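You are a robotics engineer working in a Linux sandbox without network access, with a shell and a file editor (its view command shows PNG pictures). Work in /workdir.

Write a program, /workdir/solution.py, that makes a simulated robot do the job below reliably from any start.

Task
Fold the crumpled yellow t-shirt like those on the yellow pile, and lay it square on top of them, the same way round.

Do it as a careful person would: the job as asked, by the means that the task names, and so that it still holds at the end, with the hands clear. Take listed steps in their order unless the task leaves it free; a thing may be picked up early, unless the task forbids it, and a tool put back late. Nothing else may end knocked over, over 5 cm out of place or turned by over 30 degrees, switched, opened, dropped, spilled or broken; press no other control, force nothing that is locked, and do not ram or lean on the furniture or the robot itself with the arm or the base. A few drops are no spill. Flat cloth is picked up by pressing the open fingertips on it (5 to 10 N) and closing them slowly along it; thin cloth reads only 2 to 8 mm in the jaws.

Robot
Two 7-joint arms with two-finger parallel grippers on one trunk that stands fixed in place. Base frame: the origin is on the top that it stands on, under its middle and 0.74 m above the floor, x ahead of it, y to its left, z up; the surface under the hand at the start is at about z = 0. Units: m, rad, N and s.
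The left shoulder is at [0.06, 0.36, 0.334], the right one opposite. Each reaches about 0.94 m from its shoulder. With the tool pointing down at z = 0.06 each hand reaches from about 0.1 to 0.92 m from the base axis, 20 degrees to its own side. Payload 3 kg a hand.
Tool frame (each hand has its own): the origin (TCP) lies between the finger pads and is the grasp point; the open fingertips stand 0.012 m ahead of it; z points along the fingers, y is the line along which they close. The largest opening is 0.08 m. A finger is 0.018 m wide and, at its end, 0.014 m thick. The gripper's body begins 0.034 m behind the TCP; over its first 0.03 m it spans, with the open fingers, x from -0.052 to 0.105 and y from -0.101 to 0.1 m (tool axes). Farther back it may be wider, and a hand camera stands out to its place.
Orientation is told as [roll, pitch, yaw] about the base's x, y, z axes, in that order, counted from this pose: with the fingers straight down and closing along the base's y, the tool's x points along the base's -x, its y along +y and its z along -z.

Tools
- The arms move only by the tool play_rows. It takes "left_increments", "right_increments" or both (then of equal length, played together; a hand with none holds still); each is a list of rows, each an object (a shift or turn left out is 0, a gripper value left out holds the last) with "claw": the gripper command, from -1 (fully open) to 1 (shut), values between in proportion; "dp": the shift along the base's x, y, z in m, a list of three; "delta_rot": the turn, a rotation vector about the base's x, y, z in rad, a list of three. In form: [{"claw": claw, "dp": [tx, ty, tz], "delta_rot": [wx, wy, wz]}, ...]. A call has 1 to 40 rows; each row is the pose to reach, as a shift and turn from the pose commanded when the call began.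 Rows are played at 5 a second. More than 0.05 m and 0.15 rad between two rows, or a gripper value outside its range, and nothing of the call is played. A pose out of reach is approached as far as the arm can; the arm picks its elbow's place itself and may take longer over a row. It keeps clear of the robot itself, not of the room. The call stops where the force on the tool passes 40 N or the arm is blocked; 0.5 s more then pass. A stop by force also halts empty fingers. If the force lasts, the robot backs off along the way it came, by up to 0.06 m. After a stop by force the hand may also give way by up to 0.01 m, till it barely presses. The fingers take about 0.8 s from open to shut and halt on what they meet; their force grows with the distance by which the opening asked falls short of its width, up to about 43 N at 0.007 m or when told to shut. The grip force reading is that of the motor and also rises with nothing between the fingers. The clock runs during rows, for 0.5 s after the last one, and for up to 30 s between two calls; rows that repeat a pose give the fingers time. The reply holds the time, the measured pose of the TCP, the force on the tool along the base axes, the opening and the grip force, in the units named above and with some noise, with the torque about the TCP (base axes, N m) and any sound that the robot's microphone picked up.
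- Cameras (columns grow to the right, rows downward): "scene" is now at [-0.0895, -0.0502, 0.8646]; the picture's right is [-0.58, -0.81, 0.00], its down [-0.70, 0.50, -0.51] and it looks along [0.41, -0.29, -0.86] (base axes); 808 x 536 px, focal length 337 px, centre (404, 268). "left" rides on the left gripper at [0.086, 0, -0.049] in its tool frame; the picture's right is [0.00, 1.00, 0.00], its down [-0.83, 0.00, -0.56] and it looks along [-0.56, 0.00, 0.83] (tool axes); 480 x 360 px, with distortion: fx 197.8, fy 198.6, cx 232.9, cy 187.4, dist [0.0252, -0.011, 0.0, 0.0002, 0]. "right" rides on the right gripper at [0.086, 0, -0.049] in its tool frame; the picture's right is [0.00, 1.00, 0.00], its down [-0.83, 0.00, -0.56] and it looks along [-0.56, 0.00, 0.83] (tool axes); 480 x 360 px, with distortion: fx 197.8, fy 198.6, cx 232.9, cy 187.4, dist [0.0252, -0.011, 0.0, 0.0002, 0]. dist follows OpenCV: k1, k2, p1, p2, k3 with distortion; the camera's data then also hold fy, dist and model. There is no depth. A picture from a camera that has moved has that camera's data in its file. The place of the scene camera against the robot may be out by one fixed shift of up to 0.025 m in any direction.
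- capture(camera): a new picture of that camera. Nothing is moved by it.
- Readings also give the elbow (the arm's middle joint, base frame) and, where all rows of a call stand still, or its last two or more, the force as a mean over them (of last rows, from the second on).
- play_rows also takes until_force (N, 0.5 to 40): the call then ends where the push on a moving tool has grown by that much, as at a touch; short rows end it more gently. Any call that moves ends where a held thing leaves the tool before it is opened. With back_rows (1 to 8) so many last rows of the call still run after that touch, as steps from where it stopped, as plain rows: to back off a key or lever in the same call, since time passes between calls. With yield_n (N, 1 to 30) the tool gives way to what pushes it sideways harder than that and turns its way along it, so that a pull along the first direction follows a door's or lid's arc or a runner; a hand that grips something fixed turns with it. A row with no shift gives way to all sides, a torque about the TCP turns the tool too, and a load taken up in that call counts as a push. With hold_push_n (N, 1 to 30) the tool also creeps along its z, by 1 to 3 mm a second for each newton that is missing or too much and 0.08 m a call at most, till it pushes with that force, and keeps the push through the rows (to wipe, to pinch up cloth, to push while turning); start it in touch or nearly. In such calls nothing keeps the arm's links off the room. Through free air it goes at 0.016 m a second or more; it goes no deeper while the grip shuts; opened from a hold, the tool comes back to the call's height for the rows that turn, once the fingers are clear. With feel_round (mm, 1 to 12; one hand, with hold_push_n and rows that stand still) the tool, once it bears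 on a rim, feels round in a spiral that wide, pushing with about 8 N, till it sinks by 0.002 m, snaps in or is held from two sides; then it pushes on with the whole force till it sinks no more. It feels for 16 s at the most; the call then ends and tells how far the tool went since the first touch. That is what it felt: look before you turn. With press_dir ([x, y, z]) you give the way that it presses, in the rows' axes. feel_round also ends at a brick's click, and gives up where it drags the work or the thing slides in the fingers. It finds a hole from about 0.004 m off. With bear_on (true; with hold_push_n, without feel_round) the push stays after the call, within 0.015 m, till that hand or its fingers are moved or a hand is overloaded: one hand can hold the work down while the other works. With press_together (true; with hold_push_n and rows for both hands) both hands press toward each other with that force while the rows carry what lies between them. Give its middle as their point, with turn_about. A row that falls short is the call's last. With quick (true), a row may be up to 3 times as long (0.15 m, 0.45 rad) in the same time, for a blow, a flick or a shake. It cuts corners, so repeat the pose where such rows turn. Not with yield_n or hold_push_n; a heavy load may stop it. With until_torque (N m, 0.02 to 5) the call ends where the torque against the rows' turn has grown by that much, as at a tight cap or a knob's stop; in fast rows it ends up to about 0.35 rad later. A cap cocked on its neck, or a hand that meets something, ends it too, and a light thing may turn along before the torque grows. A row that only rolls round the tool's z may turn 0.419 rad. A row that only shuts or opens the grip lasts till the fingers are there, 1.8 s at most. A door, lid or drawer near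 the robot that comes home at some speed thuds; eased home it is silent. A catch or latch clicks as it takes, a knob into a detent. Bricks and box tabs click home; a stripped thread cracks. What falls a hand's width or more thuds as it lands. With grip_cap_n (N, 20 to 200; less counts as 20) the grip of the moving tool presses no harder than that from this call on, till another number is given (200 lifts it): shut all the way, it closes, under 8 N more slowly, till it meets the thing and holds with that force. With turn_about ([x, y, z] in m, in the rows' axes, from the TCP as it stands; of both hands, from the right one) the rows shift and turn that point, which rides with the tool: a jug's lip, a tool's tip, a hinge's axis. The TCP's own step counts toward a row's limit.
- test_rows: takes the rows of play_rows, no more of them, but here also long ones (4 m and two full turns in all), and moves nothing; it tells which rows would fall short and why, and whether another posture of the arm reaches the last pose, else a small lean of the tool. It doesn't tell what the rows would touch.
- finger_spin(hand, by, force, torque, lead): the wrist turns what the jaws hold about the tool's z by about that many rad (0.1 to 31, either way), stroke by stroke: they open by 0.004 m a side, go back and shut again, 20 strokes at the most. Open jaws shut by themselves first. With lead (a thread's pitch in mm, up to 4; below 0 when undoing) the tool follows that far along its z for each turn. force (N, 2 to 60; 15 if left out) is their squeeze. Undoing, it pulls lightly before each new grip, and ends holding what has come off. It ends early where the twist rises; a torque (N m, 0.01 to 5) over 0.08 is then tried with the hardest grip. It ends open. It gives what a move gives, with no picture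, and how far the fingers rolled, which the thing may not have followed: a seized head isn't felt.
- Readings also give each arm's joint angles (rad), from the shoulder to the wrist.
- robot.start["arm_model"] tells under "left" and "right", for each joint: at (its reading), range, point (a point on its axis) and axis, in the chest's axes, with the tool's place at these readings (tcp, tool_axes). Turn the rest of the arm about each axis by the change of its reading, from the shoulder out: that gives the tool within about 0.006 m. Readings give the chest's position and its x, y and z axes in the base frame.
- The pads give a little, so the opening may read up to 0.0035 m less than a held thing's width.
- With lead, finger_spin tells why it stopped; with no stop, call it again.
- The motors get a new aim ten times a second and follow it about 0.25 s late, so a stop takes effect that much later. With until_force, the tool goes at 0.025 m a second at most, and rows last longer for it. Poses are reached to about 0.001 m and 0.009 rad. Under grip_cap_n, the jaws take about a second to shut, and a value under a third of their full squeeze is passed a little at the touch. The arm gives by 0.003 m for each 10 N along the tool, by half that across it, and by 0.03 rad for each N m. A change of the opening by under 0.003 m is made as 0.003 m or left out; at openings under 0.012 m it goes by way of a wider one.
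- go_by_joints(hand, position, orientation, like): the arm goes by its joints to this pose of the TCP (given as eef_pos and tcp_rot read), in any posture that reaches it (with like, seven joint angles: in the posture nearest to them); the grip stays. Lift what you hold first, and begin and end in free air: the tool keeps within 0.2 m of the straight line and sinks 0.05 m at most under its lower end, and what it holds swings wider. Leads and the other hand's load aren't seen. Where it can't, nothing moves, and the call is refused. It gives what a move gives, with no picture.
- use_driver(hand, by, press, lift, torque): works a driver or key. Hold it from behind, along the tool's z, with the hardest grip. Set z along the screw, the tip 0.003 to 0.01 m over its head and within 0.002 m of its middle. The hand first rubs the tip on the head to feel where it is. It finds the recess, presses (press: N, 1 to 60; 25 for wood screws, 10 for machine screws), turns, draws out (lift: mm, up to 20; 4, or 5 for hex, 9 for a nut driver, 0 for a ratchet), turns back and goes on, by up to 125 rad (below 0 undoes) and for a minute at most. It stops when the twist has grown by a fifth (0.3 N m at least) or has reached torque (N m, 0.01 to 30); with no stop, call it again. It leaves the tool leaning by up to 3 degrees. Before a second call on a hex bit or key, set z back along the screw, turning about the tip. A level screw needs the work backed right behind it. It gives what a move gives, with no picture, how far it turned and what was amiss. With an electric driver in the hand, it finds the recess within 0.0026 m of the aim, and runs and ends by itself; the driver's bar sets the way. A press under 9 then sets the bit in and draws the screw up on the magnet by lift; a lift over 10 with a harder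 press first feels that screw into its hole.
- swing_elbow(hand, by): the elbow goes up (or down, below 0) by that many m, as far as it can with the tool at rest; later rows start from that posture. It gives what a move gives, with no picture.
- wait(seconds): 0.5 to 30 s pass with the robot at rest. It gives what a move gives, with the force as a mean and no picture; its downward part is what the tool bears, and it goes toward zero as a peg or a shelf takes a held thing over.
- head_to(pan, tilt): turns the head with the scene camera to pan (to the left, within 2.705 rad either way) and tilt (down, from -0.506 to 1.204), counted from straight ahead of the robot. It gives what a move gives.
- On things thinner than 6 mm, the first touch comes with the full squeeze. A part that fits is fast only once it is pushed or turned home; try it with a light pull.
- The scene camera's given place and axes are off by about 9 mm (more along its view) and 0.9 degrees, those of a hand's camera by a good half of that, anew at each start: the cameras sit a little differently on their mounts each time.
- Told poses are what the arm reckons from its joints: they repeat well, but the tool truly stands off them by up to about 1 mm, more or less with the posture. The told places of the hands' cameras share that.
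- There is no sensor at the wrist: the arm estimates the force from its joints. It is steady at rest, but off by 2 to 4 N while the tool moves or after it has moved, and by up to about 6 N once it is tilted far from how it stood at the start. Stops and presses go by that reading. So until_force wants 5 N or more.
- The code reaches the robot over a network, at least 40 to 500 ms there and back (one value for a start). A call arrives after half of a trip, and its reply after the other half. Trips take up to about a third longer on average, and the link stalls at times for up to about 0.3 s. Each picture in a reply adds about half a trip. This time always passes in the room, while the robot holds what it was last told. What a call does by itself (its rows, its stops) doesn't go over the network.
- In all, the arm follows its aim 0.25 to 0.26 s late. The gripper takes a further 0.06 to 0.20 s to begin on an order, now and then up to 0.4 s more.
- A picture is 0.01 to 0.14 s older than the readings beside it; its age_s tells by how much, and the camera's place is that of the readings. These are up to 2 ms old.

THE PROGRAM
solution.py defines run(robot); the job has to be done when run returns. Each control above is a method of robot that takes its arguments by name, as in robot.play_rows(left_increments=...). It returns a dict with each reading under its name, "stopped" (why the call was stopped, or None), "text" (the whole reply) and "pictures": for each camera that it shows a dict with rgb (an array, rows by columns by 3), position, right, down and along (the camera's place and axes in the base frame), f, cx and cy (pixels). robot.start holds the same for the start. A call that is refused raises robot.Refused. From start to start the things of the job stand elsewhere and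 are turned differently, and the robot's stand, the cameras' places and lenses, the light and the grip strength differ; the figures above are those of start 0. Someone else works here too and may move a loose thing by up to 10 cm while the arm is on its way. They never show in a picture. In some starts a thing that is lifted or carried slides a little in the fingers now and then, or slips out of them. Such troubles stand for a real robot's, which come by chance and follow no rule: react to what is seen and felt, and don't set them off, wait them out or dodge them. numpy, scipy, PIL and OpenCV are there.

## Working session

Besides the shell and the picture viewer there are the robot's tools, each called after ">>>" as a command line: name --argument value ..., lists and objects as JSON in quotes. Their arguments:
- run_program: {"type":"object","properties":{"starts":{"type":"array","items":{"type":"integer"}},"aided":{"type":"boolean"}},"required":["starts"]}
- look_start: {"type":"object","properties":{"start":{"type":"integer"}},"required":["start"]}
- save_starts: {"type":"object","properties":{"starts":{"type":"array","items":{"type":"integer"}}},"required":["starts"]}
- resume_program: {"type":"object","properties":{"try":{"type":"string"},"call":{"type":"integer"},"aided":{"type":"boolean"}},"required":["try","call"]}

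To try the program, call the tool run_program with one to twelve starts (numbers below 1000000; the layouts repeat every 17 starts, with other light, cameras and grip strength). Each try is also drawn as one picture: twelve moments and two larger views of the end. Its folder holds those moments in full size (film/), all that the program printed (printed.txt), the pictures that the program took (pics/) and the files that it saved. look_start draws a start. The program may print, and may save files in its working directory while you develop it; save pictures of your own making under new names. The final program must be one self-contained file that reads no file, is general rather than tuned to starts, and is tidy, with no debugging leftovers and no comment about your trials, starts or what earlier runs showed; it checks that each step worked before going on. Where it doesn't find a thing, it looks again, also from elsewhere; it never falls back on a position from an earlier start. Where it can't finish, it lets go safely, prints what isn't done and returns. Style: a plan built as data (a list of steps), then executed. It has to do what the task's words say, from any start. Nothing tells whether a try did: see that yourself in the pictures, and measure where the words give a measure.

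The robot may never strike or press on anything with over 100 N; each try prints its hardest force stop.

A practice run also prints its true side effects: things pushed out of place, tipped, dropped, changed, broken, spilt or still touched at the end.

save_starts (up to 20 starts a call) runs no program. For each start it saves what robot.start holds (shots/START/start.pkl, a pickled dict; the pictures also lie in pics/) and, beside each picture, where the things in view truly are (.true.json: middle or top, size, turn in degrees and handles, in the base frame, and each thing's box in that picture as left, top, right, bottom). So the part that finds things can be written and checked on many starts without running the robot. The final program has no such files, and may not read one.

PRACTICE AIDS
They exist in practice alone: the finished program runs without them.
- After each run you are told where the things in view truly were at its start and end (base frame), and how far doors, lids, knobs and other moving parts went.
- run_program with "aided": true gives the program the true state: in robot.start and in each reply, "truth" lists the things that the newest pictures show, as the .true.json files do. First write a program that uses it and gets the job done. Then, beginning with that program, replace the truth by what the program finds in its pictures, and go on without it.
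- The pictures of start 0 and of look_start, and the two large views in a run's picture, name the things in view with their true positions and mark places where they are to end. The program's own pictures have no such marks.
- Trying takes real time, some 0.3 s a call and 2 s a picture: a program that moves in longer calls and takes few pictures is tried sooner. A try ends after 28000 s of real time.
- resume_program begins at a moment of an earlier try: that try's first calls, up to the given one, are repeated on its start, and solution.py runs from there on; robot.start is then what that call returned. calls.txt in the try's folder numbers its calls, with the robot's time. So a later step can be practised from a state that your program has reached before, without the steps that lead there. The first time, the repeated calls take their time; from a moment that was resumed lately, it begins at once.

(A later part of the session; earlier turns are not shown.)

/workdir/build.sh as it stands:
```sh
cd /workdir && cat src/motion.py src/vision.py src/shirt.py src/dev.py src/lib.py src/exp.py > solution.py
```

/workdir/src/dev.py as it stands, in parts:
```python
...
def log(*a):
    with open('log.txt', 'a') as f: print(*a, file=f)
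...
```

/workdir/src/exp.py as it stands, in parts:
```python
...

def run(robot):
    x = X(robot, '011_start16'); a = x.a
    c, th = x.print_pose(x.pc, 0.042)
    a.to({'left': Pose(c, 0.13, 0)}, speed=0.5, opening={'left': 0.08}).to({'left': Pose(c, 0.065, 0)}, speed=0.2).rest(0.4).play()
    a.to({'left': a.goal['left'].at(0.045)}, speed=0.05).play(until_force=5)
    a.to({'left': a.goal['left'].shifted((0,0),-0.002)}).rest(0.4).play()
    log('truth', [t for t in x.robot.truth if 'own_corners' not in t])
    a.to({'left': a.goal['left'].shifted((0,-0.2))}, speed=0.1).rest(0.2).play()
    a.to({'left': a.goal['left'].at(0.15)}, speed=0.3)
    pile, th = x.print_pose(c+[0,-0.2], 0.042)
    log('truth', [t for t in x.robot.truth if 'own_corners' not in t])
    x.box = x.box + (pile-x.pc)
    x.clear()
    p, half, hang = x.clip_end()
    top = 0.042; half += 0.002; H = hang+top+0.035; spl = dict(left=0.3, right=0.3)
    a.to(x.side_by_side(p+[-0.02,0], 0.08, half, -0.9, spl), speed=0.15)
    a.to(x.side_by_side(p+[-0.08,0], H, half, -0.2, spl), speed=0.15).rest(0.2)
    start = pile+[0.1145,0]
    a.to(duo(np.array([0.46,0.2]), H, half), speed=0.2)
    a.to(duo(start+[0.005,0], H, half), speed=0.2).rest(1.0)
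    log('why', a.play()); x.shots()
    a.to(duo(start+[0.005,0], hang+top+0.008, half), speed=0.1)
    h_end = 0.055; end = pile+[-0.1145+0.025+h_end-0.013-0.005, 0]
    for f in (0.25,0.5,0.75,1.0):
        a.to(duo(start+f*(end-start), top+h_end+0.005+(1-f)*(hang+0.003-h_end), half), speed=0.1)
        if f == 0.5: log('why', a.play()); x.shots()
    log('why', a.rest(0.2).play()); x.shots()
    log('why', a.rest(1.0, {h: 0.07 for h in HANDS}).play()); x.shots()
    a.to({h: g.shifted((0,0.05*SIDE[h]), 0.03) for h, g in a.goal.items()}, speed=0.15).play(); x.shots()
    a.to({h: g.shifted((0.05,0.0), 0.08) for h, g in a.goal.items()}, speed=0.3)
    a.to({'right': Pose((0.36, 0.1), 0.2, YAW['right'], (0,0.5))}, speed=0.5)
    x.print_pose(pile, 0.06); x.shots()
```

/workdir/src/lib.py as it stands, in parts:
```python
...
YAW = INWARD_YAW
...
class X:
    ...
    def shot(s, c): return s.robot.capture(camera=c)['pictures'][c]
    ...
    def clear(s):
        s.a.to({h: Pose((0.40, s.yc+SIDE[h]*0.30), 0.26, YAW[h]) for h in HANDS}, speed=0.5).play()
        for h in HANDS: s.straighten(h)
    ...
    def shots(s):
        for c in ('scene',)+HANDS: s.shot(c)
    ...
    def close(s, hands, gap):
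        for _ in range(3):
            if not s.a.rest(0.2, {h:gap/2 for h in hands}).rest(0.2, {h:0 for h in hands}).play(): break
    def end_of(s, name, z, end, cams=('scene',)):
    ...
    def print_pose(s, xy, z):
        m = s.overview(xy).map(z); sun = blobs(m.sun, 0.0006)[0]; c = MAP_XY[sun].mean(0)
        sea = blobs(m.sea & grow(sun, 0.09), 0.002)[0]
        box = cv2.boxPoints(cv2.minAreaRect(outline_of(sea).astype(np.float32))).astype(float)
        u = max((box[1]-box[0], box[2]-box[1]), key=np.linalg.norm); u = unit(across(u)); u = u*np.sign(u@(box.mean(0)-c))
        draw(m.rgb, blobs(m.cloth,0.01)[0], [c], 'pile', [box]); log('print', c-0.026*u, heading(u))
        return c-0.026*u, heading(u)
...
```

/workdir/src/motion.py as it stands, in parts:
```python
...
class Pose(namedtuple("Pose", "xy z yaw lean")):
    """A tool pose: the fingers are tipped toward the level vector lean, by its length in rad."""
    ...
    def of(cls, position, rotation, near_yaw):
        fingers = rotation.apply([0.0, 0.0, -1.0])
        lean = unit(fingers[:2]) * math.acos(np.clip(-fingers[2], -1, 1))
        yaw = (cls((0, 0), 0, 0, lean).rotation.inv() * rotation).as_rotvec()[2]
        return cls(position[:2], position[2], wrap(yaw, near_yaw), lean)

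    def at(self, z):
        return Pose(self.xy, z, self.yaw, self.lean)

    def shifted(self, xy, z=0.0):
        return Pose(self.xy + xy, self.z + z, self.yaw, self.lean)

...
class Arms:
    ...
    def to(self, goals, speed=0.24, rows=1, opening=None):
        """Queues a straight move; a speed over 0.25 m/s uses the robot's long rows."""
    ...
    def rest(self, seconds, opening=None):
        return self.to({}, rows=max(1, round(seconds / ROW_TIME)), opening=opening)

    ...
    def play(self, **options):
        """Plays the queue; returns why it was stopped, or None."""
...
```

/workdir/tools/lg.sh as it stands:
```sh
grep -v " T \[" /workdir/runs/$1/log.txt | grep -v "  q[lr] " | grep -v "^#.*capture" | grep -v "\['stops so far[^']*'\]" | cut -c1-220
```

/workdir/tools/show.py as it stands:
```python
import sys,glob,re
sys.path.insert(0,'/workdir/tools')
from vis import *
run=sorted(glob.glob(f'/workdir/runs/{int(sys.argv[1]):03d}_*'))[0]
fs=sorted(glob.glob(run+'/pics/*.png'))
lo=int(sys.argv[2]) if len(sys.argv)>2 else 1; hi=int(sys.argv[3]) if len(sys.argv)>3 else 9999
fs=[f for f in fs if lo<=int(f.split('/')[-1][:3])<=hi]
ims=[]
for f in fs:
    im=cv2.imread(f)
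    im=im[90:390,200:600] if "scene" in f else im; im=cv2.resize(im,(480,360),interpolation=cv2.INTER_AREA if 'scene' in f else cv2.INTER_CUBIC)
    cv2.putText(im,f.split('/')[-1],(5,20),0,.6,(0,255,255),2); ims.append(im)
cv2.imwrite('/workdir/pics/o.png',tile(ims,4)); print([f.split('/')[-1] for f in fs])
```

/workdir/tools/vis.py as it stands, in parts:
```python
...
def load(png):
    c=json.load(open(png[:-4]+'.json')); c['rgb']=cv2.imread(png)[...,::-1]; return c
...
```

```bash
cd /workdir; python3 tools/show.py 27; sh tools/lg.sh 027_start16; cat runs/027_start16/printed.txt
```

```text
['095_left.png', '103_left.png', '105_scene.png', '107_scene.png', '108_left.png', '109_right.png', '111_scene.png', '112_left.png', '113_right.png', '115_scene.png', '116_left.png', '117_right.png', '119_scene.png', '120_left.png', '121_right.png', '123_scene.png', '124_left.png', '125_right.png', '127_scene.png', '128_left.png', '129_right.png', '131_scene.png', '132_left.png', '133_right.png', '135_left.png']
#1 play_rows  real 1 clock 124.1 
      l [0.4059, 0.6529, 0.2994] [-0.002, 0.555, -0.007] F[-3.6, 0.4, 1.3] w0.0799 g0.1
print [0.31268953 0.64186597] 0.03702030109660566
#3 play_rows  real 3 clock 126.3 
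      l [0.313, 0.6415, 0.0649] [-0.001, 0.0, -0.005] F[-1.8, -0.4, 1.1] w0.0799 g0.0
#4 play_rows  real 4 clock 127.8 stopped in row 3 (left hand): the force on the tool passed its limit at 40 N (the readings are from after the stop); the commanded pose is now the measured one
      l [0.3125, 0.6413, 0.0524] [0.0, 0.0, -0.004] F[0.9, -1.9, 2.1] w0.0796 g0.0
      ['stops so far: 2, the hardest at 40 N', 'stopped in row 3 (left hand): the force on the tool passed its limit at 40 N (the readings are from after the stop); the commanded pose is now the measured one']
#5 play_rows  real 5 clock 128.9 
      l [0.3122, 0.6417, 0.051] [0.0, 0.0, -0.004] F[-0.9, -0.7, 3.3] w0.0796 g0.0
truth [{'name': 'folded yellow t-shirt', 'centre': [0.312, 0.644, 0.03], 'size': [0.189, 0.229, 0.021], 'yaw': 91.0, 'tilt': 0, 'foot_top_z': [0.019, 0.04]}, {'name': 'folded yellow t-shirt', 'centre': [0.297, 0.648, 0.0
#6 play_rows  real 7 clock 129.9 stopped in row 3 (left hand): the force on the tool passed its limit at 40 N (the readings are from after the stop); the commanded pose is now the measured one
      l [0.3121, 0.6312, 0.052] [0.0, -0.002, -0.002] F[-0.2, -1.5, 0.8] w0.0796 g0.1
      ['stops so far: 3, the hardest at 40 N', 'stopped in row 3 (left hand): the force on the tool passed its limit at 40 N (the readings are from after the stop); the commanded pose is now the measured one']
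#7 play_rows  real 8 clock 131.9 
      l [0.4126, 0.4418, 0.3] [0.002, 0.55, 0.005] F[-2.6, -0.8, 0.6] w0.0799 g0.1
print [0.31359877 0.63600287] 0.04164266298966458
truth [{'name': 'folded yellow t-shirt', 'centre': [0.312, 0.643, 0.031], 'size': [0.189, 0.229, 0.021], 'yaw': 91.0, 'tilt': 0, 'foot_top_z': [0.021, 0.042]}, {'name': 'folded yellow t-shirt', 'centre': [0.297, 0.647, 0
#9 play_rows  real 10 clock 134.2 
      l [0.4003, 0.2992, 0.2602] [0.003, -0.002, -1.576] F[-0.7, -1.1, 0.5] w0.0799 g0.2
      r [0.4001, -0.2997, 0.2599] [-0.004, 0.003, 1.569] F[-0.7, -0.4, -0.6] w0.0299 g0.1
overhang [ 0.44800001 -0.002     ] 0.21599996089935303 0.19200000000000006 [ 0.55199999 -0.003     ]
#11 play_rows  real 15 clock 137.6 
      l [0.5203, 0.0754, 0.0106] [-1.019, -0.163, -1.314] F[-4.7, 2.1, 0.2] w0.0697 g0.0
      r [0.5201, -0.0799, 0.0108] [1.023, -0.164, 1.312] F[1.1, -0.8, -0.2] w0.07 g0.1
why None
#15 play_rows  real 46 clock 144.2 
      l [0.5202, 0.075, 0.0123] [-1.023, -0.163, -1.314] F[-5.3, 1.1, 3.9] w0.0088 g9.7
      r [0.5205, -0.0809, 0.0111] [1.023, -0.162, 1.309] F[4.0, 0.4, -0.3] w0.0103 g26.8
#19 play_rows  real 84 clock 151.1 
      l [0.4368, 0.6731, 0.2557] [-0.004, -0.307, -1.576] F[-0.2, -13.2, -1.2] w0.0081 g8.0
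      r [0.4338, 0.484, 0.2556] [0.0, -0.833, 1.574] F[0.1, 8.6, 0.9] w0.0084 g21.6
why the left hand fell short
#23 play_rows  real 92 clock 152.2 
      l [0.4358, 0.6842, 0.2499] [-0.005, -0.302, -1.569] F[-1.7, -9.0, -0.3] w0.0075 g6.4
      r [0.4338, 0.4838, 0.256] [0.0, -0.833, 1.576] F[-0.2, 7.2, 0.4] w0.0084 g21.3
why the left hand fell short
#27 play_rows  real 102 clock 153.9 
      l [0.3823, 0.699, 0.2043] [-0.003, -0.299, -1.569] F[0.2, -5.6, 0.8] w0.0075 g5.8
      r [0.3887, 0.5058, 0.2138] [0.002, -0.852, 1.566] F[-0.2, 2.4, 0.4] w0.0084 g22.0
why the left hand fell short
#31 play_rows  real 116 clock 157.0 
      l [0.3827, 0.699, 0.2043] [-0.004, -0.296, -1.571] F[-1.5, -1.0, -1.0] w0.0704 g0.0
      r [0.3879, 0.5057, 0.2133] [0.003, -0.852, 1.564] F[-0.7, -2.2, 1.5] w0.0697 g0.1
why None
#35 play_rows  real 118 clock 158.7 
      l [0.3818, 0.7495, 0.2342] [0.005, -0.298, -1.573] F[0.6, -1.4, -0.4] w0.0704 g0.0
      r [0.39, 0.455, 0.2439] [-0.007, -0.854, 1.571] F[1.0, -2.9, 1.5] w0.0697 g0.0
#39 play_rows  real 122 clock 163.3 
      l [0.4134, 0.6363, 0.2997] [0.005, 0.552, -0.004] F[-3.4, 1.5, 0.2] w0.0704 g0.0
      r [0.3612, 0.0988, 0.1999] [-0.005, -0.501, 1.578] F[0.9, -0.5, 1.5] w0.0697 g0.0
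Traceback (most recent call last):
  File "solution.py", line 839, in run
    x.print_pose(pile, 0.06); x.shots()
    ~~~~~~~~~~~~^^^^^^^^^^^^
  File "solution.py", line 759, in print_pose
    m = s.overview(xy).map(z); sun = blobs(m.sun, 0.0006)[0]; c = MAP_XY[sun].mean(0)
                                     ~~~~~~~~~~~~~~~~~~~~^^^
IndexError: list index out of range
```

View /workdir/pics/o.png

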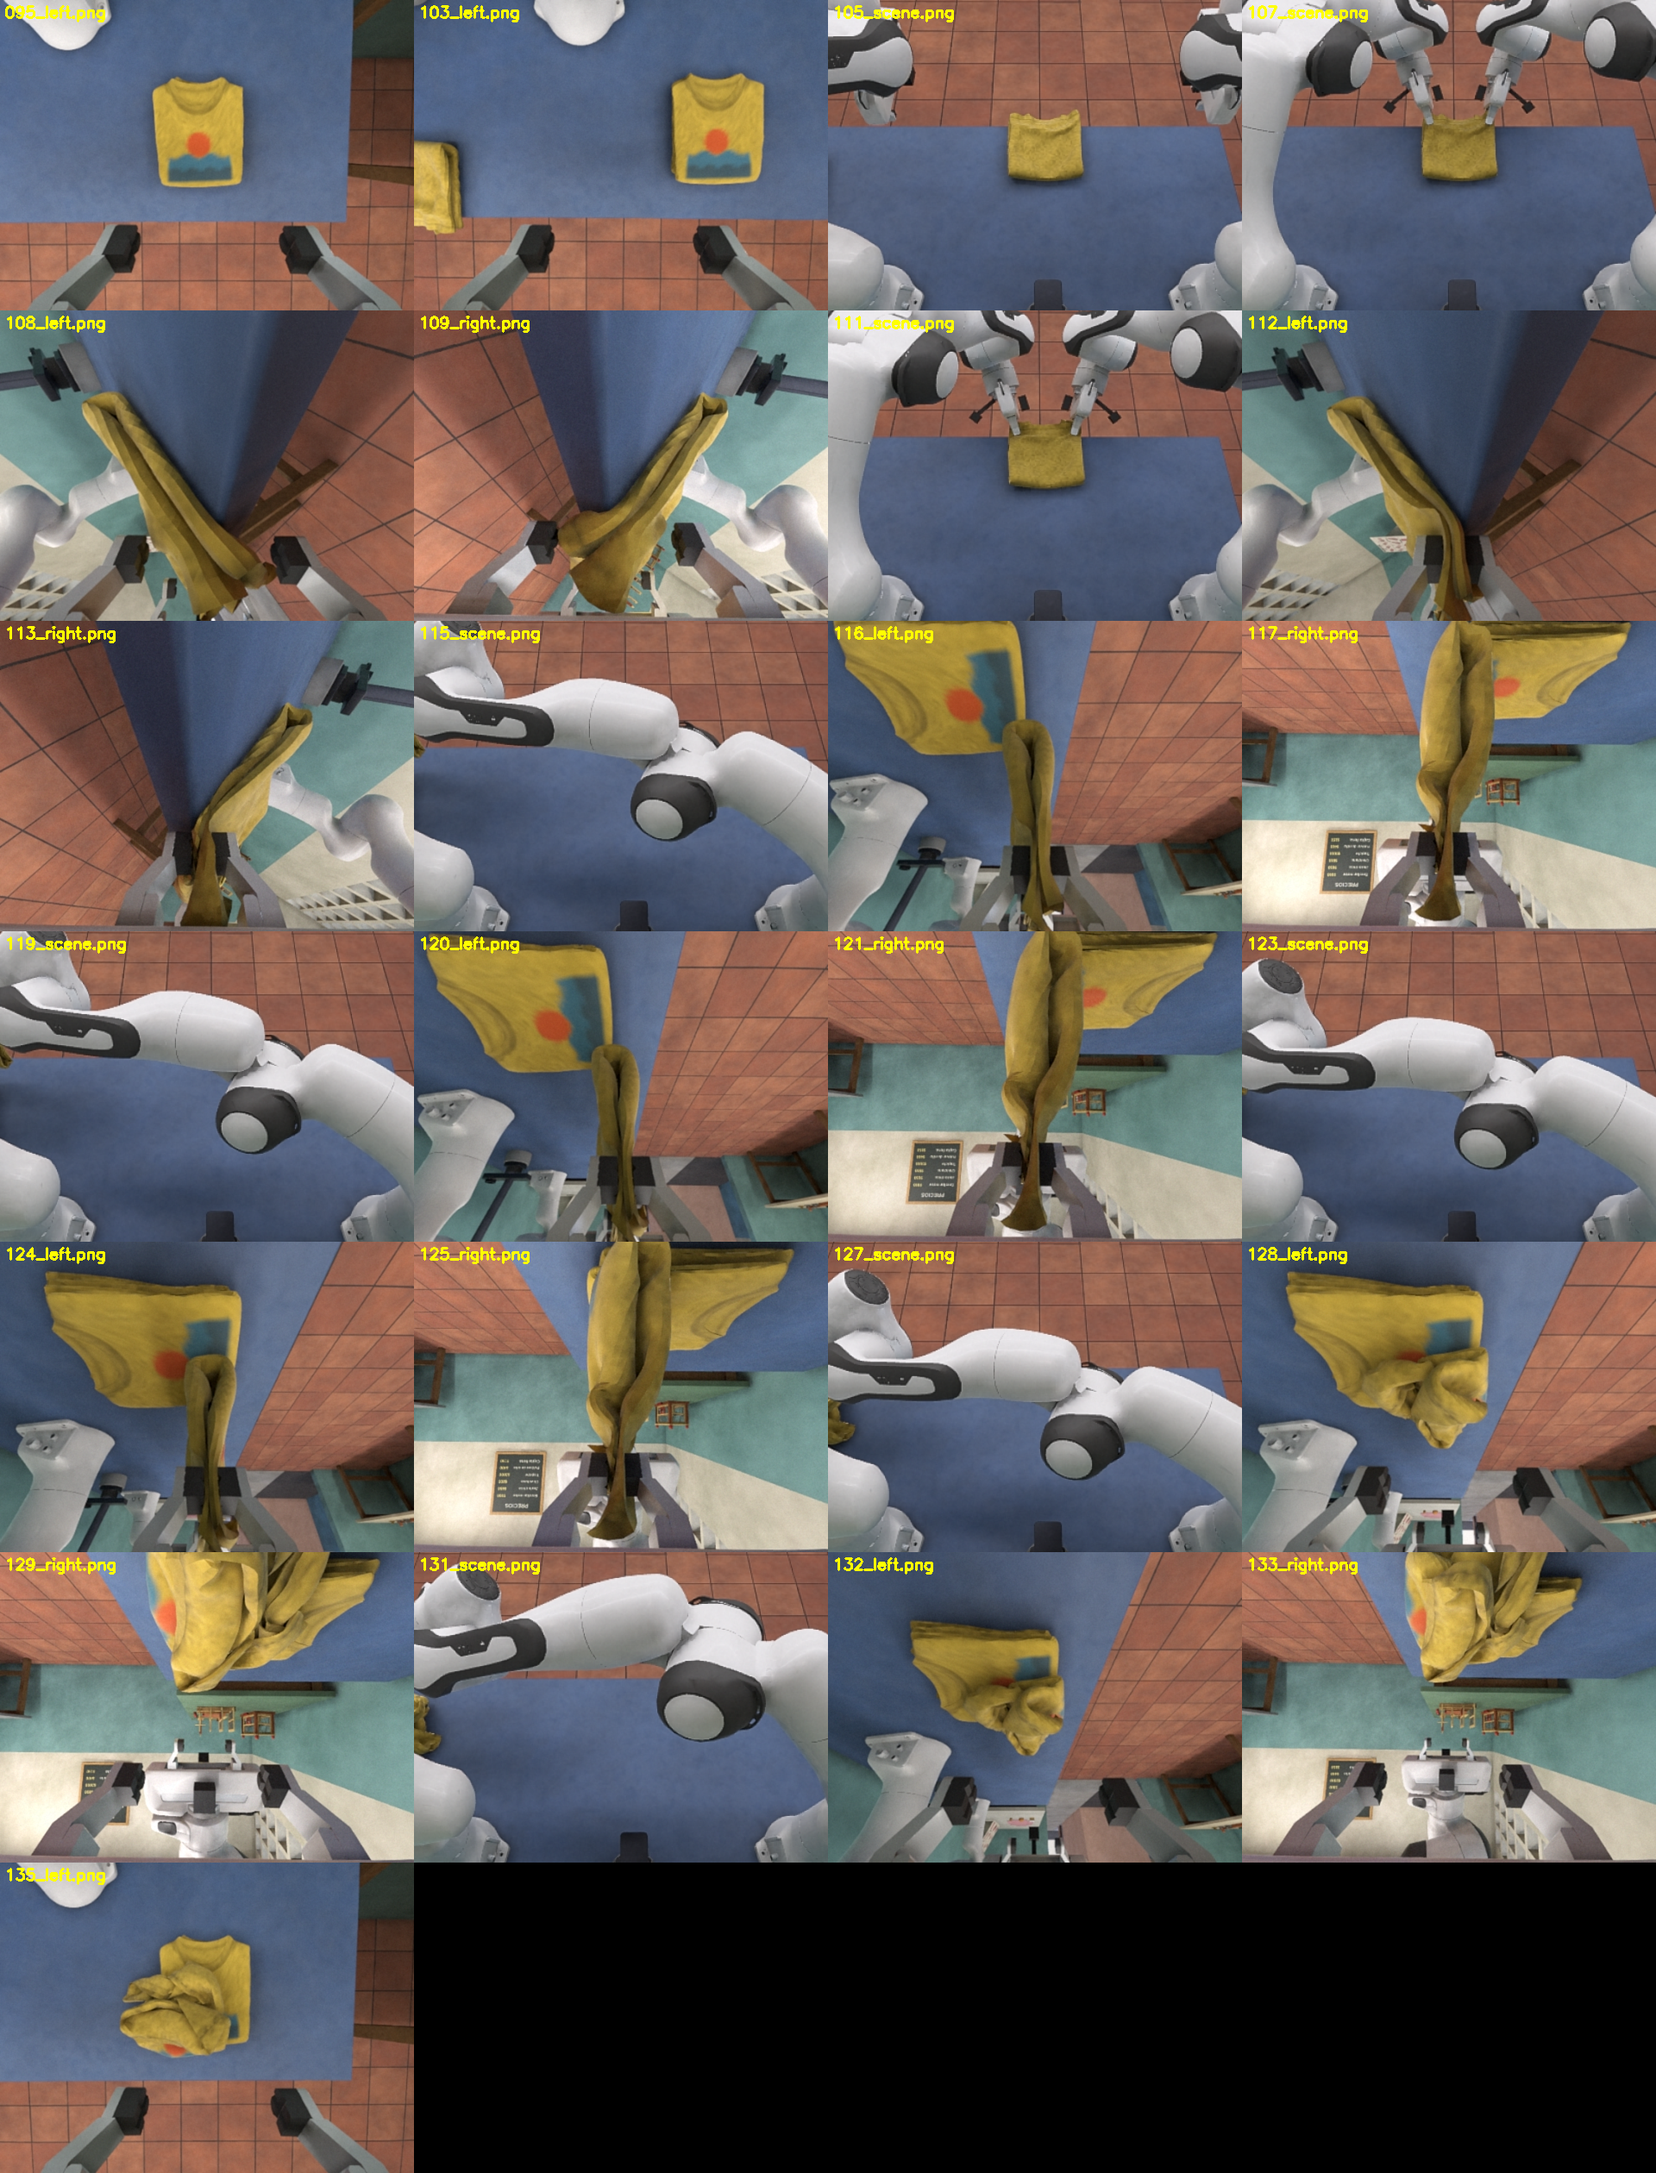

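```bash
cd /workdir; python3 - <<'EOF'
s=open('src/exp.py').read()
i=s.index("    a.to({'left': Pose(c, 0.13, 0)}"); j=s.index("    pile, th = x.print_pose(c+[0,-0.2]")
s=s[:i]+'''    P = lambda y, z: Pose((c[0]-0.005, y), z, math.pi/2, (0,-0.5))
    a.to({'left': P(c[1]+0.14, 0.15)}, speed=0.5, opening={'left': 0.08}).to({'left': P(c[1]+0.14, 0.021)}, speed=0.15).rest(0.2)
    a.to({'left': P(0.455+0.0945+0.014, 0.021)}, speed=0.08).rest(0.2)
    log('why', a.play()); x.shot('left')
    a.to({'left': a.goal['left'].shifted((0,0.03),0.01)}, speed=0.15).to({'left': a.goal['left'].at(0.15)}, speed=0.3)
'''+s[j:]
s=s.replace("    x.box = x.box","    assert pile[1] < 0.5\n    x.box = x.box").replace("log('why', a.play())","go(a)").replace("log('why', a.rest(0.2).play())","go(a.rest(0.2))")
s=s.replace("def run(robot):","def go(a):\n    why = a.play(); assert not why, why\ndef run(robot):")
open('src/exp.py','w').write(s)
EOF
sh build.sh
```

```text
(no output)
```

>>> resume_program --try "025_start16" --call 70 --aided true

```text
start 16: the program crashed; ended at 129 s after 3 calls; force stops 1, the hardest at 40 N; side effects: none; picture: runs/028_start16/film.png
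truly, at the start (base frame, m): yellow t-shirt middle [0.262, 0.241, 0.026], its own corners (two of the hem, then the upper outer ends) [[0.245, 0.25, 0.001], [0.271, 0.188, 0.001], [0.288, 0.149, 0.005], [0.207, 0.323, 0.001]], the middle of its top edge [0.247, 0.127, 0.001], 24% lying open; folded yellow t-shirt middle [0.305, 0.655, 0.031], turned 91.0 degrees; folded yellow t-shirt middle [0.295, 0.651, 0.01], turned 89.0 degrees
truly, at the end (base frame, m): yellow t-shirt middle [0.44, 0.0, 0.01], its own corners (two of the hem, then the upper outer ends) [[0.545, -0.045, 0.0], [0.541, 0.047, -0.001], [0.48, -0.038, 0.011], [0.459, 0.048, 0.009]], the middle of its top edge [0.535, -0.008, -0.032], 26% lying open; folded yellow t-shirt middle [0.298, 0.624, 0.01], turned 91.0 degrees; folded yellow t-shirt middle [0.316, 0.622, 0.031], turned 93.0 degrees
Traceback (most recent call last):
  File "solution.py", line 816, in run
    go(a); x.shot('left')
    ~~^^^
  File "solution.py", line 809, in go
    why = a.play(); assert not why, why
                           ^^^^^^^
AssertionError: stopped in row 19 (left hand): the force on the tool passed its limit at 40 N (the readings are from after the stop); the commanded pose is now the measured one
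```

```bash
cd /workdir; python3 tools/show.py 28 | tr ',' '\n' | wc -l; sh tools/lg.sh 028_start16; cat runs/028_start16/printed.txt; grep " T \[" runs/028_start16/log.txt | tail -5; python3 tools/show.py 28 113
```

```text
1
#1 play_rows  real 1 clock 124.1 
      l [0.4059, 0.6529, 0.2994] [-0.002, 0.555, -0.007] F[-3.6, 0.4, 1.3] w0.0799 g0.1
print [0.31270324 0.64266833] -0.0
#3 play_rows  real 5 clock 128.7 stopped in row 19 (left hand): the force on the tool passed its limit at 40 N (the readings are from after the stop); the commanded pose is now the measured one
      l [0.3083, 0.7298, 0.0233] [0.004, 0.504, 1.567] F[-1.5, -1.4, -2.2] w0.0799 g0.1
      ['stops so far: 2, the hardest at 40 N', 'stopped in row 19 (left hand): the force on the tool passed its limit at 40 N (the readings are from after the stop); the commanded pose is now the measured one']
Traceback (most recent call last):
  File "solution.py", line 816, in run
    go(a); x.shot('left')
    ~~^^^
  File "solution.py", line 809, in go
    why = a.play(); assert not why, why
                           ^^^^^^^
AssertionError: stopped in row 19 (left hand): the force on the tool passed its limit at 40 N (the readings are from after the stop); the commanded pose is now the measured one
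      T [[0.545, -0.045, 0.0], [0.541, 0.047, -0.001], [0.48, -0.038, 0.011], [0.459, 0.048, 0.009]] neck [0.535, -0.008, -0.032] open 0.26 top 0.039
      T [[0.545, -0.045, 0.0], [0.541, 0.047, -0.001], [0.48, -0.038, 0.011], [0.459, 0.048, 0.009]] neck [0.535, -0.008, -0.032] open 0.26 top 0.039Traceback (most recent call last):
  File "/workdir/tools/show.py", line 13, in <module>
    cv2.imwrite('/workdir/pics/o.png',tile(ims,4)); print([f.split('/')[-1] for f in fs])
                                      ~~~~^^^^^^^
  File "/workdir/tools/vis.py", line 28, in tile
    h=max(i.shape[0] for i in ims); w=max(i.shape[1] for i in ims)
ValueError: max() iterable argument is empty
```

View /workdir/pics/o.png

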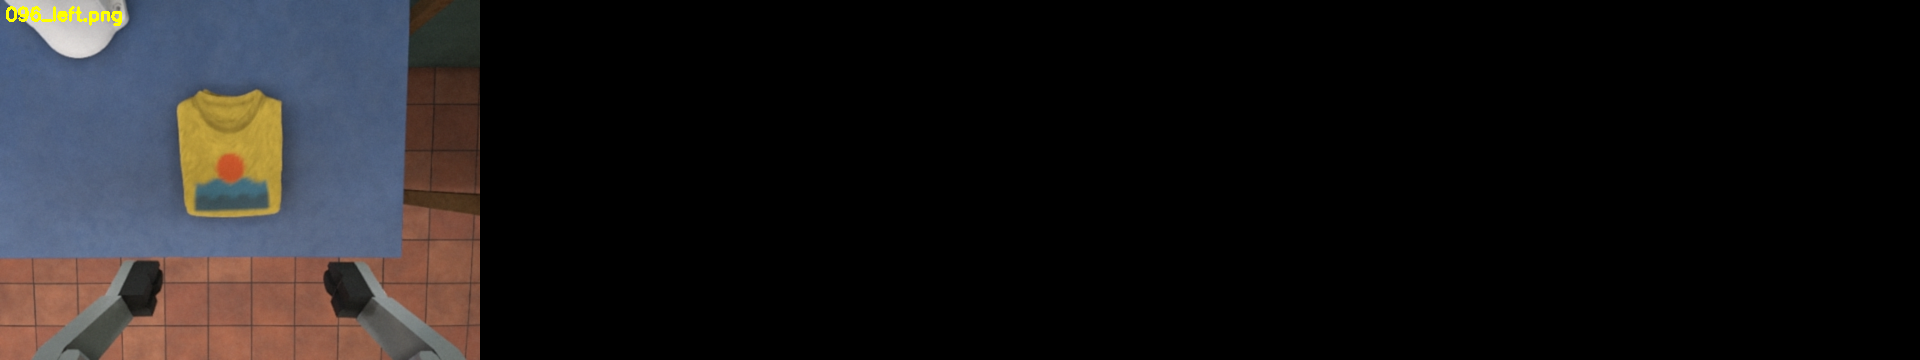

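```bash
cd /workdir; cp src/exp.py src/exp_two.py; cat > src/exp.py <<'EOF'

def go(a):
    why = a.play(); assert not why, why
def run(robot):
    x = X(robot, '011_start16'); a = x.a; h = 'left'; Y = YAW[h]
    pile, th = x.print_pose(x.pc, 0.042)
    x.clear()
    mid, u, half, L, c = x.end_of('overhang', 0.008, np.array([1.0,0]))
    p = np.array([x.edge+0.013, mid[1]]); hang = L-(mid[0]-p[0]); log('hang', hang)
    a.to({h: Pose(p+[0.02,0], 0.14, Y, (-1,0)), 'right': Pose((0.44,-0.2),0.2,YAW['right'],(0,0.5))}, speed=0.5, opening={h:0.07})
    a.to({h: Pose(p+[0.055,0], 0.02, Y, (-1,0))}).rest(0.2).to({h: Pose(p, 0.009, Y, (-1,0))}, speed=0.1).rest(0.2).play()
    x.close([h], 0.07); x.shots()
    top = 0.042; H = hang+top+0.04
    a.to({h: Pose(p+[-0.02,0], 0.08, Y, (-0.9,0))}, speed=0.15)
    a.to({h: Pose(p+[-0.07,0], H, Y, (0,0))}, speed=0.15).rest(0.6).play(); x.shots()
    start = pile+[0.1145,0]
    go(a.to({h: Pose(start+[0.005,0], H, Y), 'right': Pose((0.30,0.25),0.2,YAW['right'],(0,0.7))}, speed=0.2).rest(1.0)); x.shot('left'); x.shot('right')
    a.to({h: Pose(start+[0.005,0], hang+top+0.008, Y)}, speed=0.1)
    h_end = 0.05; end = pile+[-0.1145+0.035+h_end-0.013-0.005, 0]
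    for f in (0.25,0.5,0.75,1.0):
        a.to({h: Pose(start+f*(end-start), top+h_end+0.005+(1-f)*(hang+0.003-h_end), Y)}, speed=0.1)
    go(a.rest(0.2)); x.shot('left'); x.shot('right')
    go(a.rest(1.0, {h: 0.07})); x.shot('left'); x.shot('right')
    a.to({h: a.goal[h].shifted((-0.02,0), 0.0)}, speed=0.1).to({h: a.goal[h].shifted((0,0.0), 0.1)}, speed=0.3)
    x.print_pose(pile, 0.06); x.shot('right')
EOF
sh build.sh
```

```text
(no output)
```

>>> resume_program --try "025_start16" --call 70 --aided true

```text
start 16: the program ran to its end; ended at 151 s after 25 calls; force stops 0; side effects: none; picture: runs/029_start16/film.png
truly, at the start (base frame, m): yellow t-shirt middle [0.262, 0.241, 0.026], its own corners (two of the hem, then the upper outer ends) [[0.245, 0.25, 0.001], [0.271, 0.188, 0.001], [0.288, 0.149, 0.005], [0.207, 0.323, 0.001]], the middle of its top edge [0.247, 0.127, 0.001], 24% lying open; folded yellow t-shirt middle [0.305, 0.655, 0.031], turned 91.0 degrees; folded yellow t-shirt middle [0.295, 0.651, 0.01], turned 89.0 degrees
truly, at the end (base frame, m): yellow t-shirt middle [0.44, 0.0, 0.01], its own corners (two of the hem, then the upper outer ends) [[0.545, -0.045, 0.0], [0.541, 0.047, -0.001], [0.48, -0.038, 0.011], [0.459, 0.048, 0.009]], the middle of its top edge [0.535, -0.008, -0.032], 26% lying open; folded yellow t-shirt middle [0.312, 0.644, 0.031], turned 91.0 degrees; folded yellow t-shirt middle [0.297, 0.648, 0.01], turned 89.0 degrees
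```

```bash
cd /workdir; sh tools/lg.sh 029_start16; cat runs/029_start16/printed.txt; grep " T \[" runs/029_start16/log.txt | tail -5; python3 tools/show.py 29 98
```

```text
#1 play_rows  real 1 clock 124.1 
      l [0.4059, 0.6529, 0.2994] [-0.002, 0.555, -0.007] F[-3.6, 0.4, 1.3] w0.0799 g0.1
print [0.31270324 0.64266833] -0.0
#3 play_rows  real 3 clock 126.5 
      l [0.3992, 0.2991, 0.2596] [0.0, 0.005, -1.574] F[-1.3, 0.7, 0.1] w0.0799 g0.1
      r [0.3998, -0.2991, 0.2599] [-0.004, 0.004, 1.569] F[-0.8, -0.7, -1.0] w0.0299 g0.2
overhang [ 0.44899997 -0.00200001] 0.21799999475479126 0.19100000000000006 [ 0.55174997 -0.00300001]
hang 0.17700002622604372
#5 play_rows  real 6 clock 129.5 
      l [0.5627, -0.0023, 0.047] [-0.996, 0.0, -1.574] F[-3.7, 2.0, -0.2] w0.0697 g0.0
      r [0.4395, -0.2003, 0.1996] [0.002, -0.497, 1.565] F[-0.8, -2.5, 0.0] w0.0299 g0.0
#6 play_rows  real 7 clock 131.2 
      l [0.5628, -0.0023, 0.0471] [-0.996, 0.0, -1.574] F[-3.7, 1.9, -0.2] w0.0 g22.1
#10 play_rows  real 11 clock 135.5 
      l [0.4467, -0.0027, 0.259] [-0.004, -0.003, -1.572] F[0.6, -1.0, 1.3] w0.0 g21.8
#14 play_rows  real 15 clock 140.8 
      l [0.4321, 0.643, 0.2591] [-0.004, -0.002, -1.571] F[-1.3, -2.3, 1.6] w0.0 g21.8
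      r [0.2999, 0.2506, 0.1998] [-0.003, -0.702, 1.576] F[0.5, -3.4, 0.3] w0.0299 g0.1
#17 play_rows  real 18 clock 144.6 
      l [0.2653, 0.6425, 0.0975] [-0.004, -0.002, -1.572] F[-1.2, -1.7, -0.1] w0.0 g21.8
#20 play_rows  real 20 clock 147.0 
      l [0.2653, 0.6425, 0.0974] [-0.004, -0.002, -1.572] F[-1.2, -1.7, -0.1] w0.0704 g0.1
#23 play_rows  real 23 clock 150.7 
      l [0.4131, 0.6422, 0.3] [-0.002, 0.55, 0.002] F[-2.4, 0.7, -0.8] w0.0704 g0.1
print [0.31443543 0.64128229] 0.03224621674773962
      T [[0.545, -0.045, 0.0], [0.541, 0.047, -0.001], [0.48, -0.038, 0.011], [0.459, 0.048, 0.009]] neck [0.535, -0.008, -0.032] open 0.26 top 0.039
      T [[0.545, -0.045, 0.0], [0.541, 0.047, -0.001], [0.48, -0.038, 0.011], [0.459, 0.048, 0.009]] neck [0.535, -0.008, -0.032] open 0.26 top 0.039
      T [[0.545, -0.045, 0.0], [0.541, 0.047, -0.001], [0.48, -0.038, 0.011], [0.459, 0.048, 0.009]] neck [0.535, -0.008, -0.032] open 0.26 top 0.039
      T [[0.545, -0.045, 0.0], [0.541, 0.047, -0.001], [0.48, -0.038, 0.011], [0.459, 0.048, 0.009]] neck [0.535, -0.008, -0.032] open 0.26 top 0.039
      T [[0.545, -0.045, 0.0], [0.541, 0.047, -0.001], [0.48, -0.038, 0.011], [0.459, 0.048, 0.009]] neck [0.535, -0.008, -0.032] open 0.26 top 0.039
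['098_scene.png', '101_scene.png', '102_left.png', '103_right.png', '105_scene.png', '106_left.png', '107_right.png', '109_left.png', '110_right.png', '113_left.png', '114_right.png', '116_left.png', '117_right.png', '119_left.png', '120_right.png']
```

View /workdir/pics/o.png

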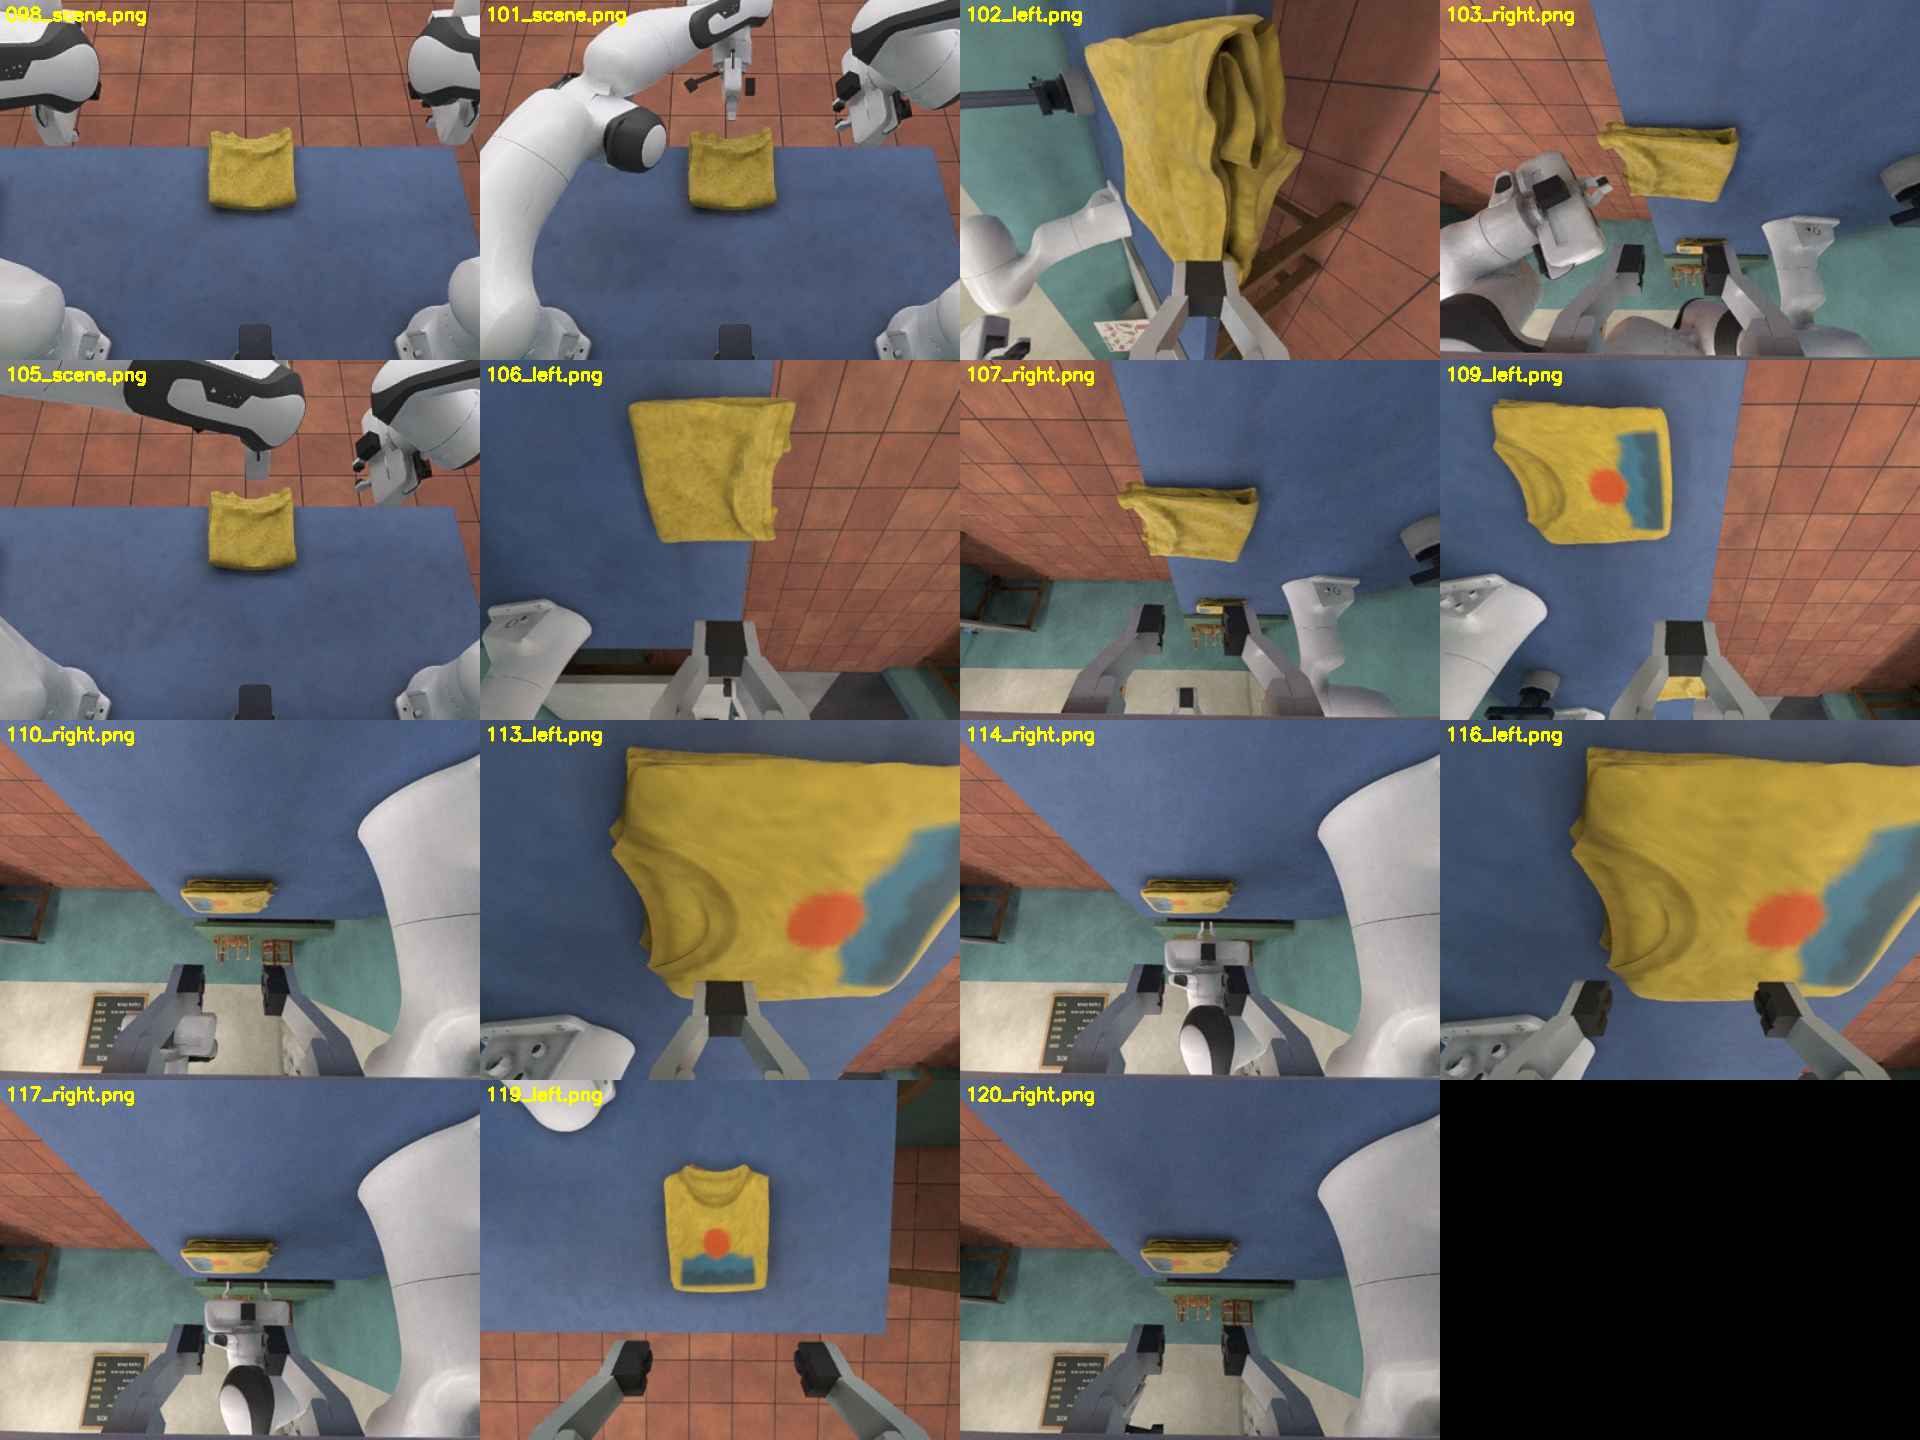

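```bash
cd /workdir; grep -A7 "^#5 " runs/029_start16/log.txt | cut -c1-400; grep -A7 "^#6 play" runs/026_start16/log.txt | cut -c1-300;  grep -A7 "^#11 play" runs/027_start16/log.txt | cut -c1-300; cat tools/kin.py; python3 -c "
import pickle
s=pickle.load(open('shots/16/start.pkl','rb'))
for j in s['arm_model']['left']['joints'] if 'joints' in s['arm_model']['left'] else s['arm_model']['left'].items(): print(j)
"
```

```text
#5 play_rows  real 6 clock 129.5 
      l [0.5627, -0.0023, 0.047] [-0.996, 0.0, -1.574] F[-3.7, 2.0, -0.2] w0.0697 g0.0
        ql [0.438, 1.485, 0.108, 0.442, 0.354, 2.105, -1.04]
      r [0.4395, -0.2003, 0.1996] [0.002, -0.497, 1.565] F[-0.8, -2.5, 0.0] w0.0299 g0.0
        qr [0.415, -0.199, -0.12, 2.714, 0.819, 0.639, -1.944]
      ['stops so far: 1, the hardest at 40 N']
      T [[0.545, -0.045, 0.0], [0.541, 0.047, -0.001], [0.48, -0.038, 0.011], [0.459, 0.048, 0.009]] neck [0.535, -0.008, -0.032] open 0.26 top 0.039
#6 play_rows  real 7 clock 131.2 
#6 play_rows  real 41 clock 112.2 
      l [0.5191, 0.2242, 0.01] [0.997, -0.005, 1.573] F[-5.6, 3.7, 1.3] w0.0697 g0.1
        ql [-0.024, 0.963, 0.278, 1.569, -0.012, 1.611, 1.84]
      r [0.3607, -0.1001, 0.2002] [-0.002, -0.496, 1.566] F[0.7, -0.8, -0.1] w0.0299 g0.1
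        qr [0.668, -0.281, 0.019, 2.824, 0.99, 0.457, -1.751]
      ['stops so far: 1, the hardest at 40 N']
      T [[0.398, 0.127, 0.025], [0.489, 0.124, 0.015], [0.406, 0.19, 0.012], [0.493, 0.206, 0.009]] neck [0.432, 0.111, 0.002] open 0.27 top 0.042
#7 capture scene real 42 clock None 
#11 play_rows  real 15 clock 137.6 
      l [0.5203, 0.0754, 0.0106] [-1.019, -0.163, -1.314] F[-4.7, 2.1, 0.2] w0.0697 g0.0
        ql [0.398, 0.991, -0.07, 1.485, 0.632, 1.59, -1.381]
      r [0.5201, -0.0799, 0.0108] [1.023, -0.164, 1.312] F[1.1, -0.8, -0.2] w0.07 g0.1
        qr [0.19, 0.993, 0.18, 1.51, 0.449, 1.515, -1.286]
      ['stops so far: 3, the hardest at 40 N']
      T [[0.545, -0.045, -0.001], [0.541, 0.047, -0.001], [0.48, -0.038, 0.011], [0.459, 0.048, 0.009]] neck [0.531, -0.008, -0.033] open 0.26 top 0.039
why None
import pickle, numpy as np
from scipy.spatial.transform import Rotation as R
AM=pickle.load(open('/workdir/shots/0/start.pkl','rb'))['arm_model']
def fk(h,q):
    m=AM[h]; P=np.array(m['point']+[m['tcp']]); A=np.array(m['axis'])
    for i in range(7):
        r=R.from_rotvec(A[i]/np.linalg.norm(A[i])*(q[i]-m['at'][i])); P[i+1:]=P[i]+r.apply(P[i+1:]-P[i]); 
        if i<6: A[i+1:]=r.apply(A[i+1:])
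    return P+[0,0,.334]
if __name__=='__main__':
    np.set_printoptions(precision=3,suppress=True)
    print(fk('left',[2.738, 1.052, -1.587, 3.03, 1.489, 1.066, -1.838]))
    print(fk('right',[0.305, -0.735, -0.113, 2.869, -0.087, 1.007, -1.304]))
('at', [-0.27384, -0.5126, 0.0014, 2.4939, 0.00035, 1.15925, -0.27245])
('range', [[-2.86234, 2.86234], [-1.72788, 1.72788], [-2.86234, 2.86234], [0.10472, 3.03687], [-2.86234, 2.86234], [-0.57596, 3.12414], [-3.64774, 2.07694]])
('point', [[0.06, 0.36, 0.0], [0.06, 0.36, 0.0], [-0.0892, 0.3181, 0.2754], [-0.02, 0.3374, 0.3159], [0.3508, 0.4412, 0.2383], [0.3508, 0.4412, 0.2383], [0.4357, 0.4649, 0.1314]])
('axis', [[0.0, 0.0, -1.0], [-0.2705, 0.9627, 0.0], [0.4722, 0.1327, -0.8715], [-0.2693, 0.963, 0.0007], [-0.883, -0.2472, 0.3991], [-0.2695, 0.963, 0.0004], [-0.0009, -0.0006, 1.0]])
('slides', [False, False, False, False, False, False, False])
('tcp', [0.4358, 0.465, 0.0314])
('tool_axes', [[-1.0, -0.0003, -0.0009], [-0.0003, 1.0, 0.0006], [0.0009, 0.0006, -1.0]])
```

```bash
cd /workdir; python3 - <<'EOF'
s=open('src/exp.py').read()
s=s.replace("def run(robot):","def Q(xy, z, pitch, splay=0.35): return Pose.of(np.append(xy, z), Rotation.from_euler('zxy', [YAW['left'], -splay, -pitch]), YAW['left'])\ndef run(robot):")
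s=s.replace("Pose(p+[0.02,0], 0.14, Y, (-1,0))","Q(p+[0.02,0], 0.14, -1)").replace("Pose(p+[0.055,0], 0.02, Y, (-1,0))","Q(p+[0.05,0], 0.02, -0.95)").replace("Pose(p, 0.009, Y, (-1,0))}, speed=0.1).rest(0.2).play()","Q(p, 0.009, -1)}, speed=0.1).rest(0.2); go(a)")
s=s.replace("Pose(p+[-0.02,0], 0.08, Y, (-0.9,0))","Q(p+[-0.02,0], 0.08, -0.9)").replace("Pose(p+[-0.07,0], H, Y, (0,0))","Q(p+[-0.07,0], H, 0)")
s=s.replace("Pose(start+[0.005,0], H, Y)","Q(start+[0.005,0], H, 0)").replace("Pose(start+[0.005,0], hang+top+0.008, Y)","Q(start+[0.005,0], hang+top+0.008, 0)").replace("Pose(start+f*(end-start), top+h_end+0.005+(1-f)*(hang+0.003-h_end), Y)","Q(start+f*(end-start), top+h_end+0.005+(1-f)*(hang+0.003-h_end), 0.3*f)")
open('src/exp.py','w').write(s)
EOF
sh build.sh
```

```text
(no output)
```

>>> resume_program --try "025_start16" --call 70 --aided true

```text
start 16: the program crashed; ended at 152 s after 24 calls; force stops 0; side effects: none; picture: runs/030_start16/film.png
truly, at the start (base frame, m): yellow t-shirt middle [0.262, 0.241, 0.026], its own corners (two of the hem, then the upper outer ends) [[0.245, 0.25, 0.001], [0.271, 0.188, 0.001], [0.288, 0.149, 0.005], [0.207, 0.323, 0.001]], the middle of its top edge [0.247, 0.127, 0.001], 24% lying open; folded yellow t-shirt middle [0.305, 0.655, 0.031], turned 91.0 degrees; folded yellow t-shirt middle [0.295, 0.651, 0.01], turned 89.0 degrees
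truly, at the end (base frame, m): yellow t-shirt middle [0.334, 0.643, 0.061], its own corners (two of the hem, then the upper outer ends) [[0.282, 0.634, 0.087], [0.237, 0.672, 0.051], [0.283, 0.608, 0.047], [0.312, 0.69, 0.057]], the middle of its top edge [0.278, 0.642, 0.057], 23% lying open; folded yellow t-shirt middle [0.312, 0.644, 0.031], turned 91.0 degrees; folded yellow t-shirt middle [0.297, 0.648, 0.01], turned 89.0 degrees
Traceback (most recent call last):
  File "solution.py", line 822, in run
    x.print_pose(pile, 0.06); x.shot('right')
    ~~~~~~~~~~~~^^^^^^^^^^^^
  File "solution.py", line 760, in print_pose
    sea = blobs(m.sea & grow(sun, 0.09), 0.002)[0]
          ~~~~~~~~~~~~~~~~~~~~~~~~~~~~~~~~~~~~~^^^
IndexError: list index out of range
```

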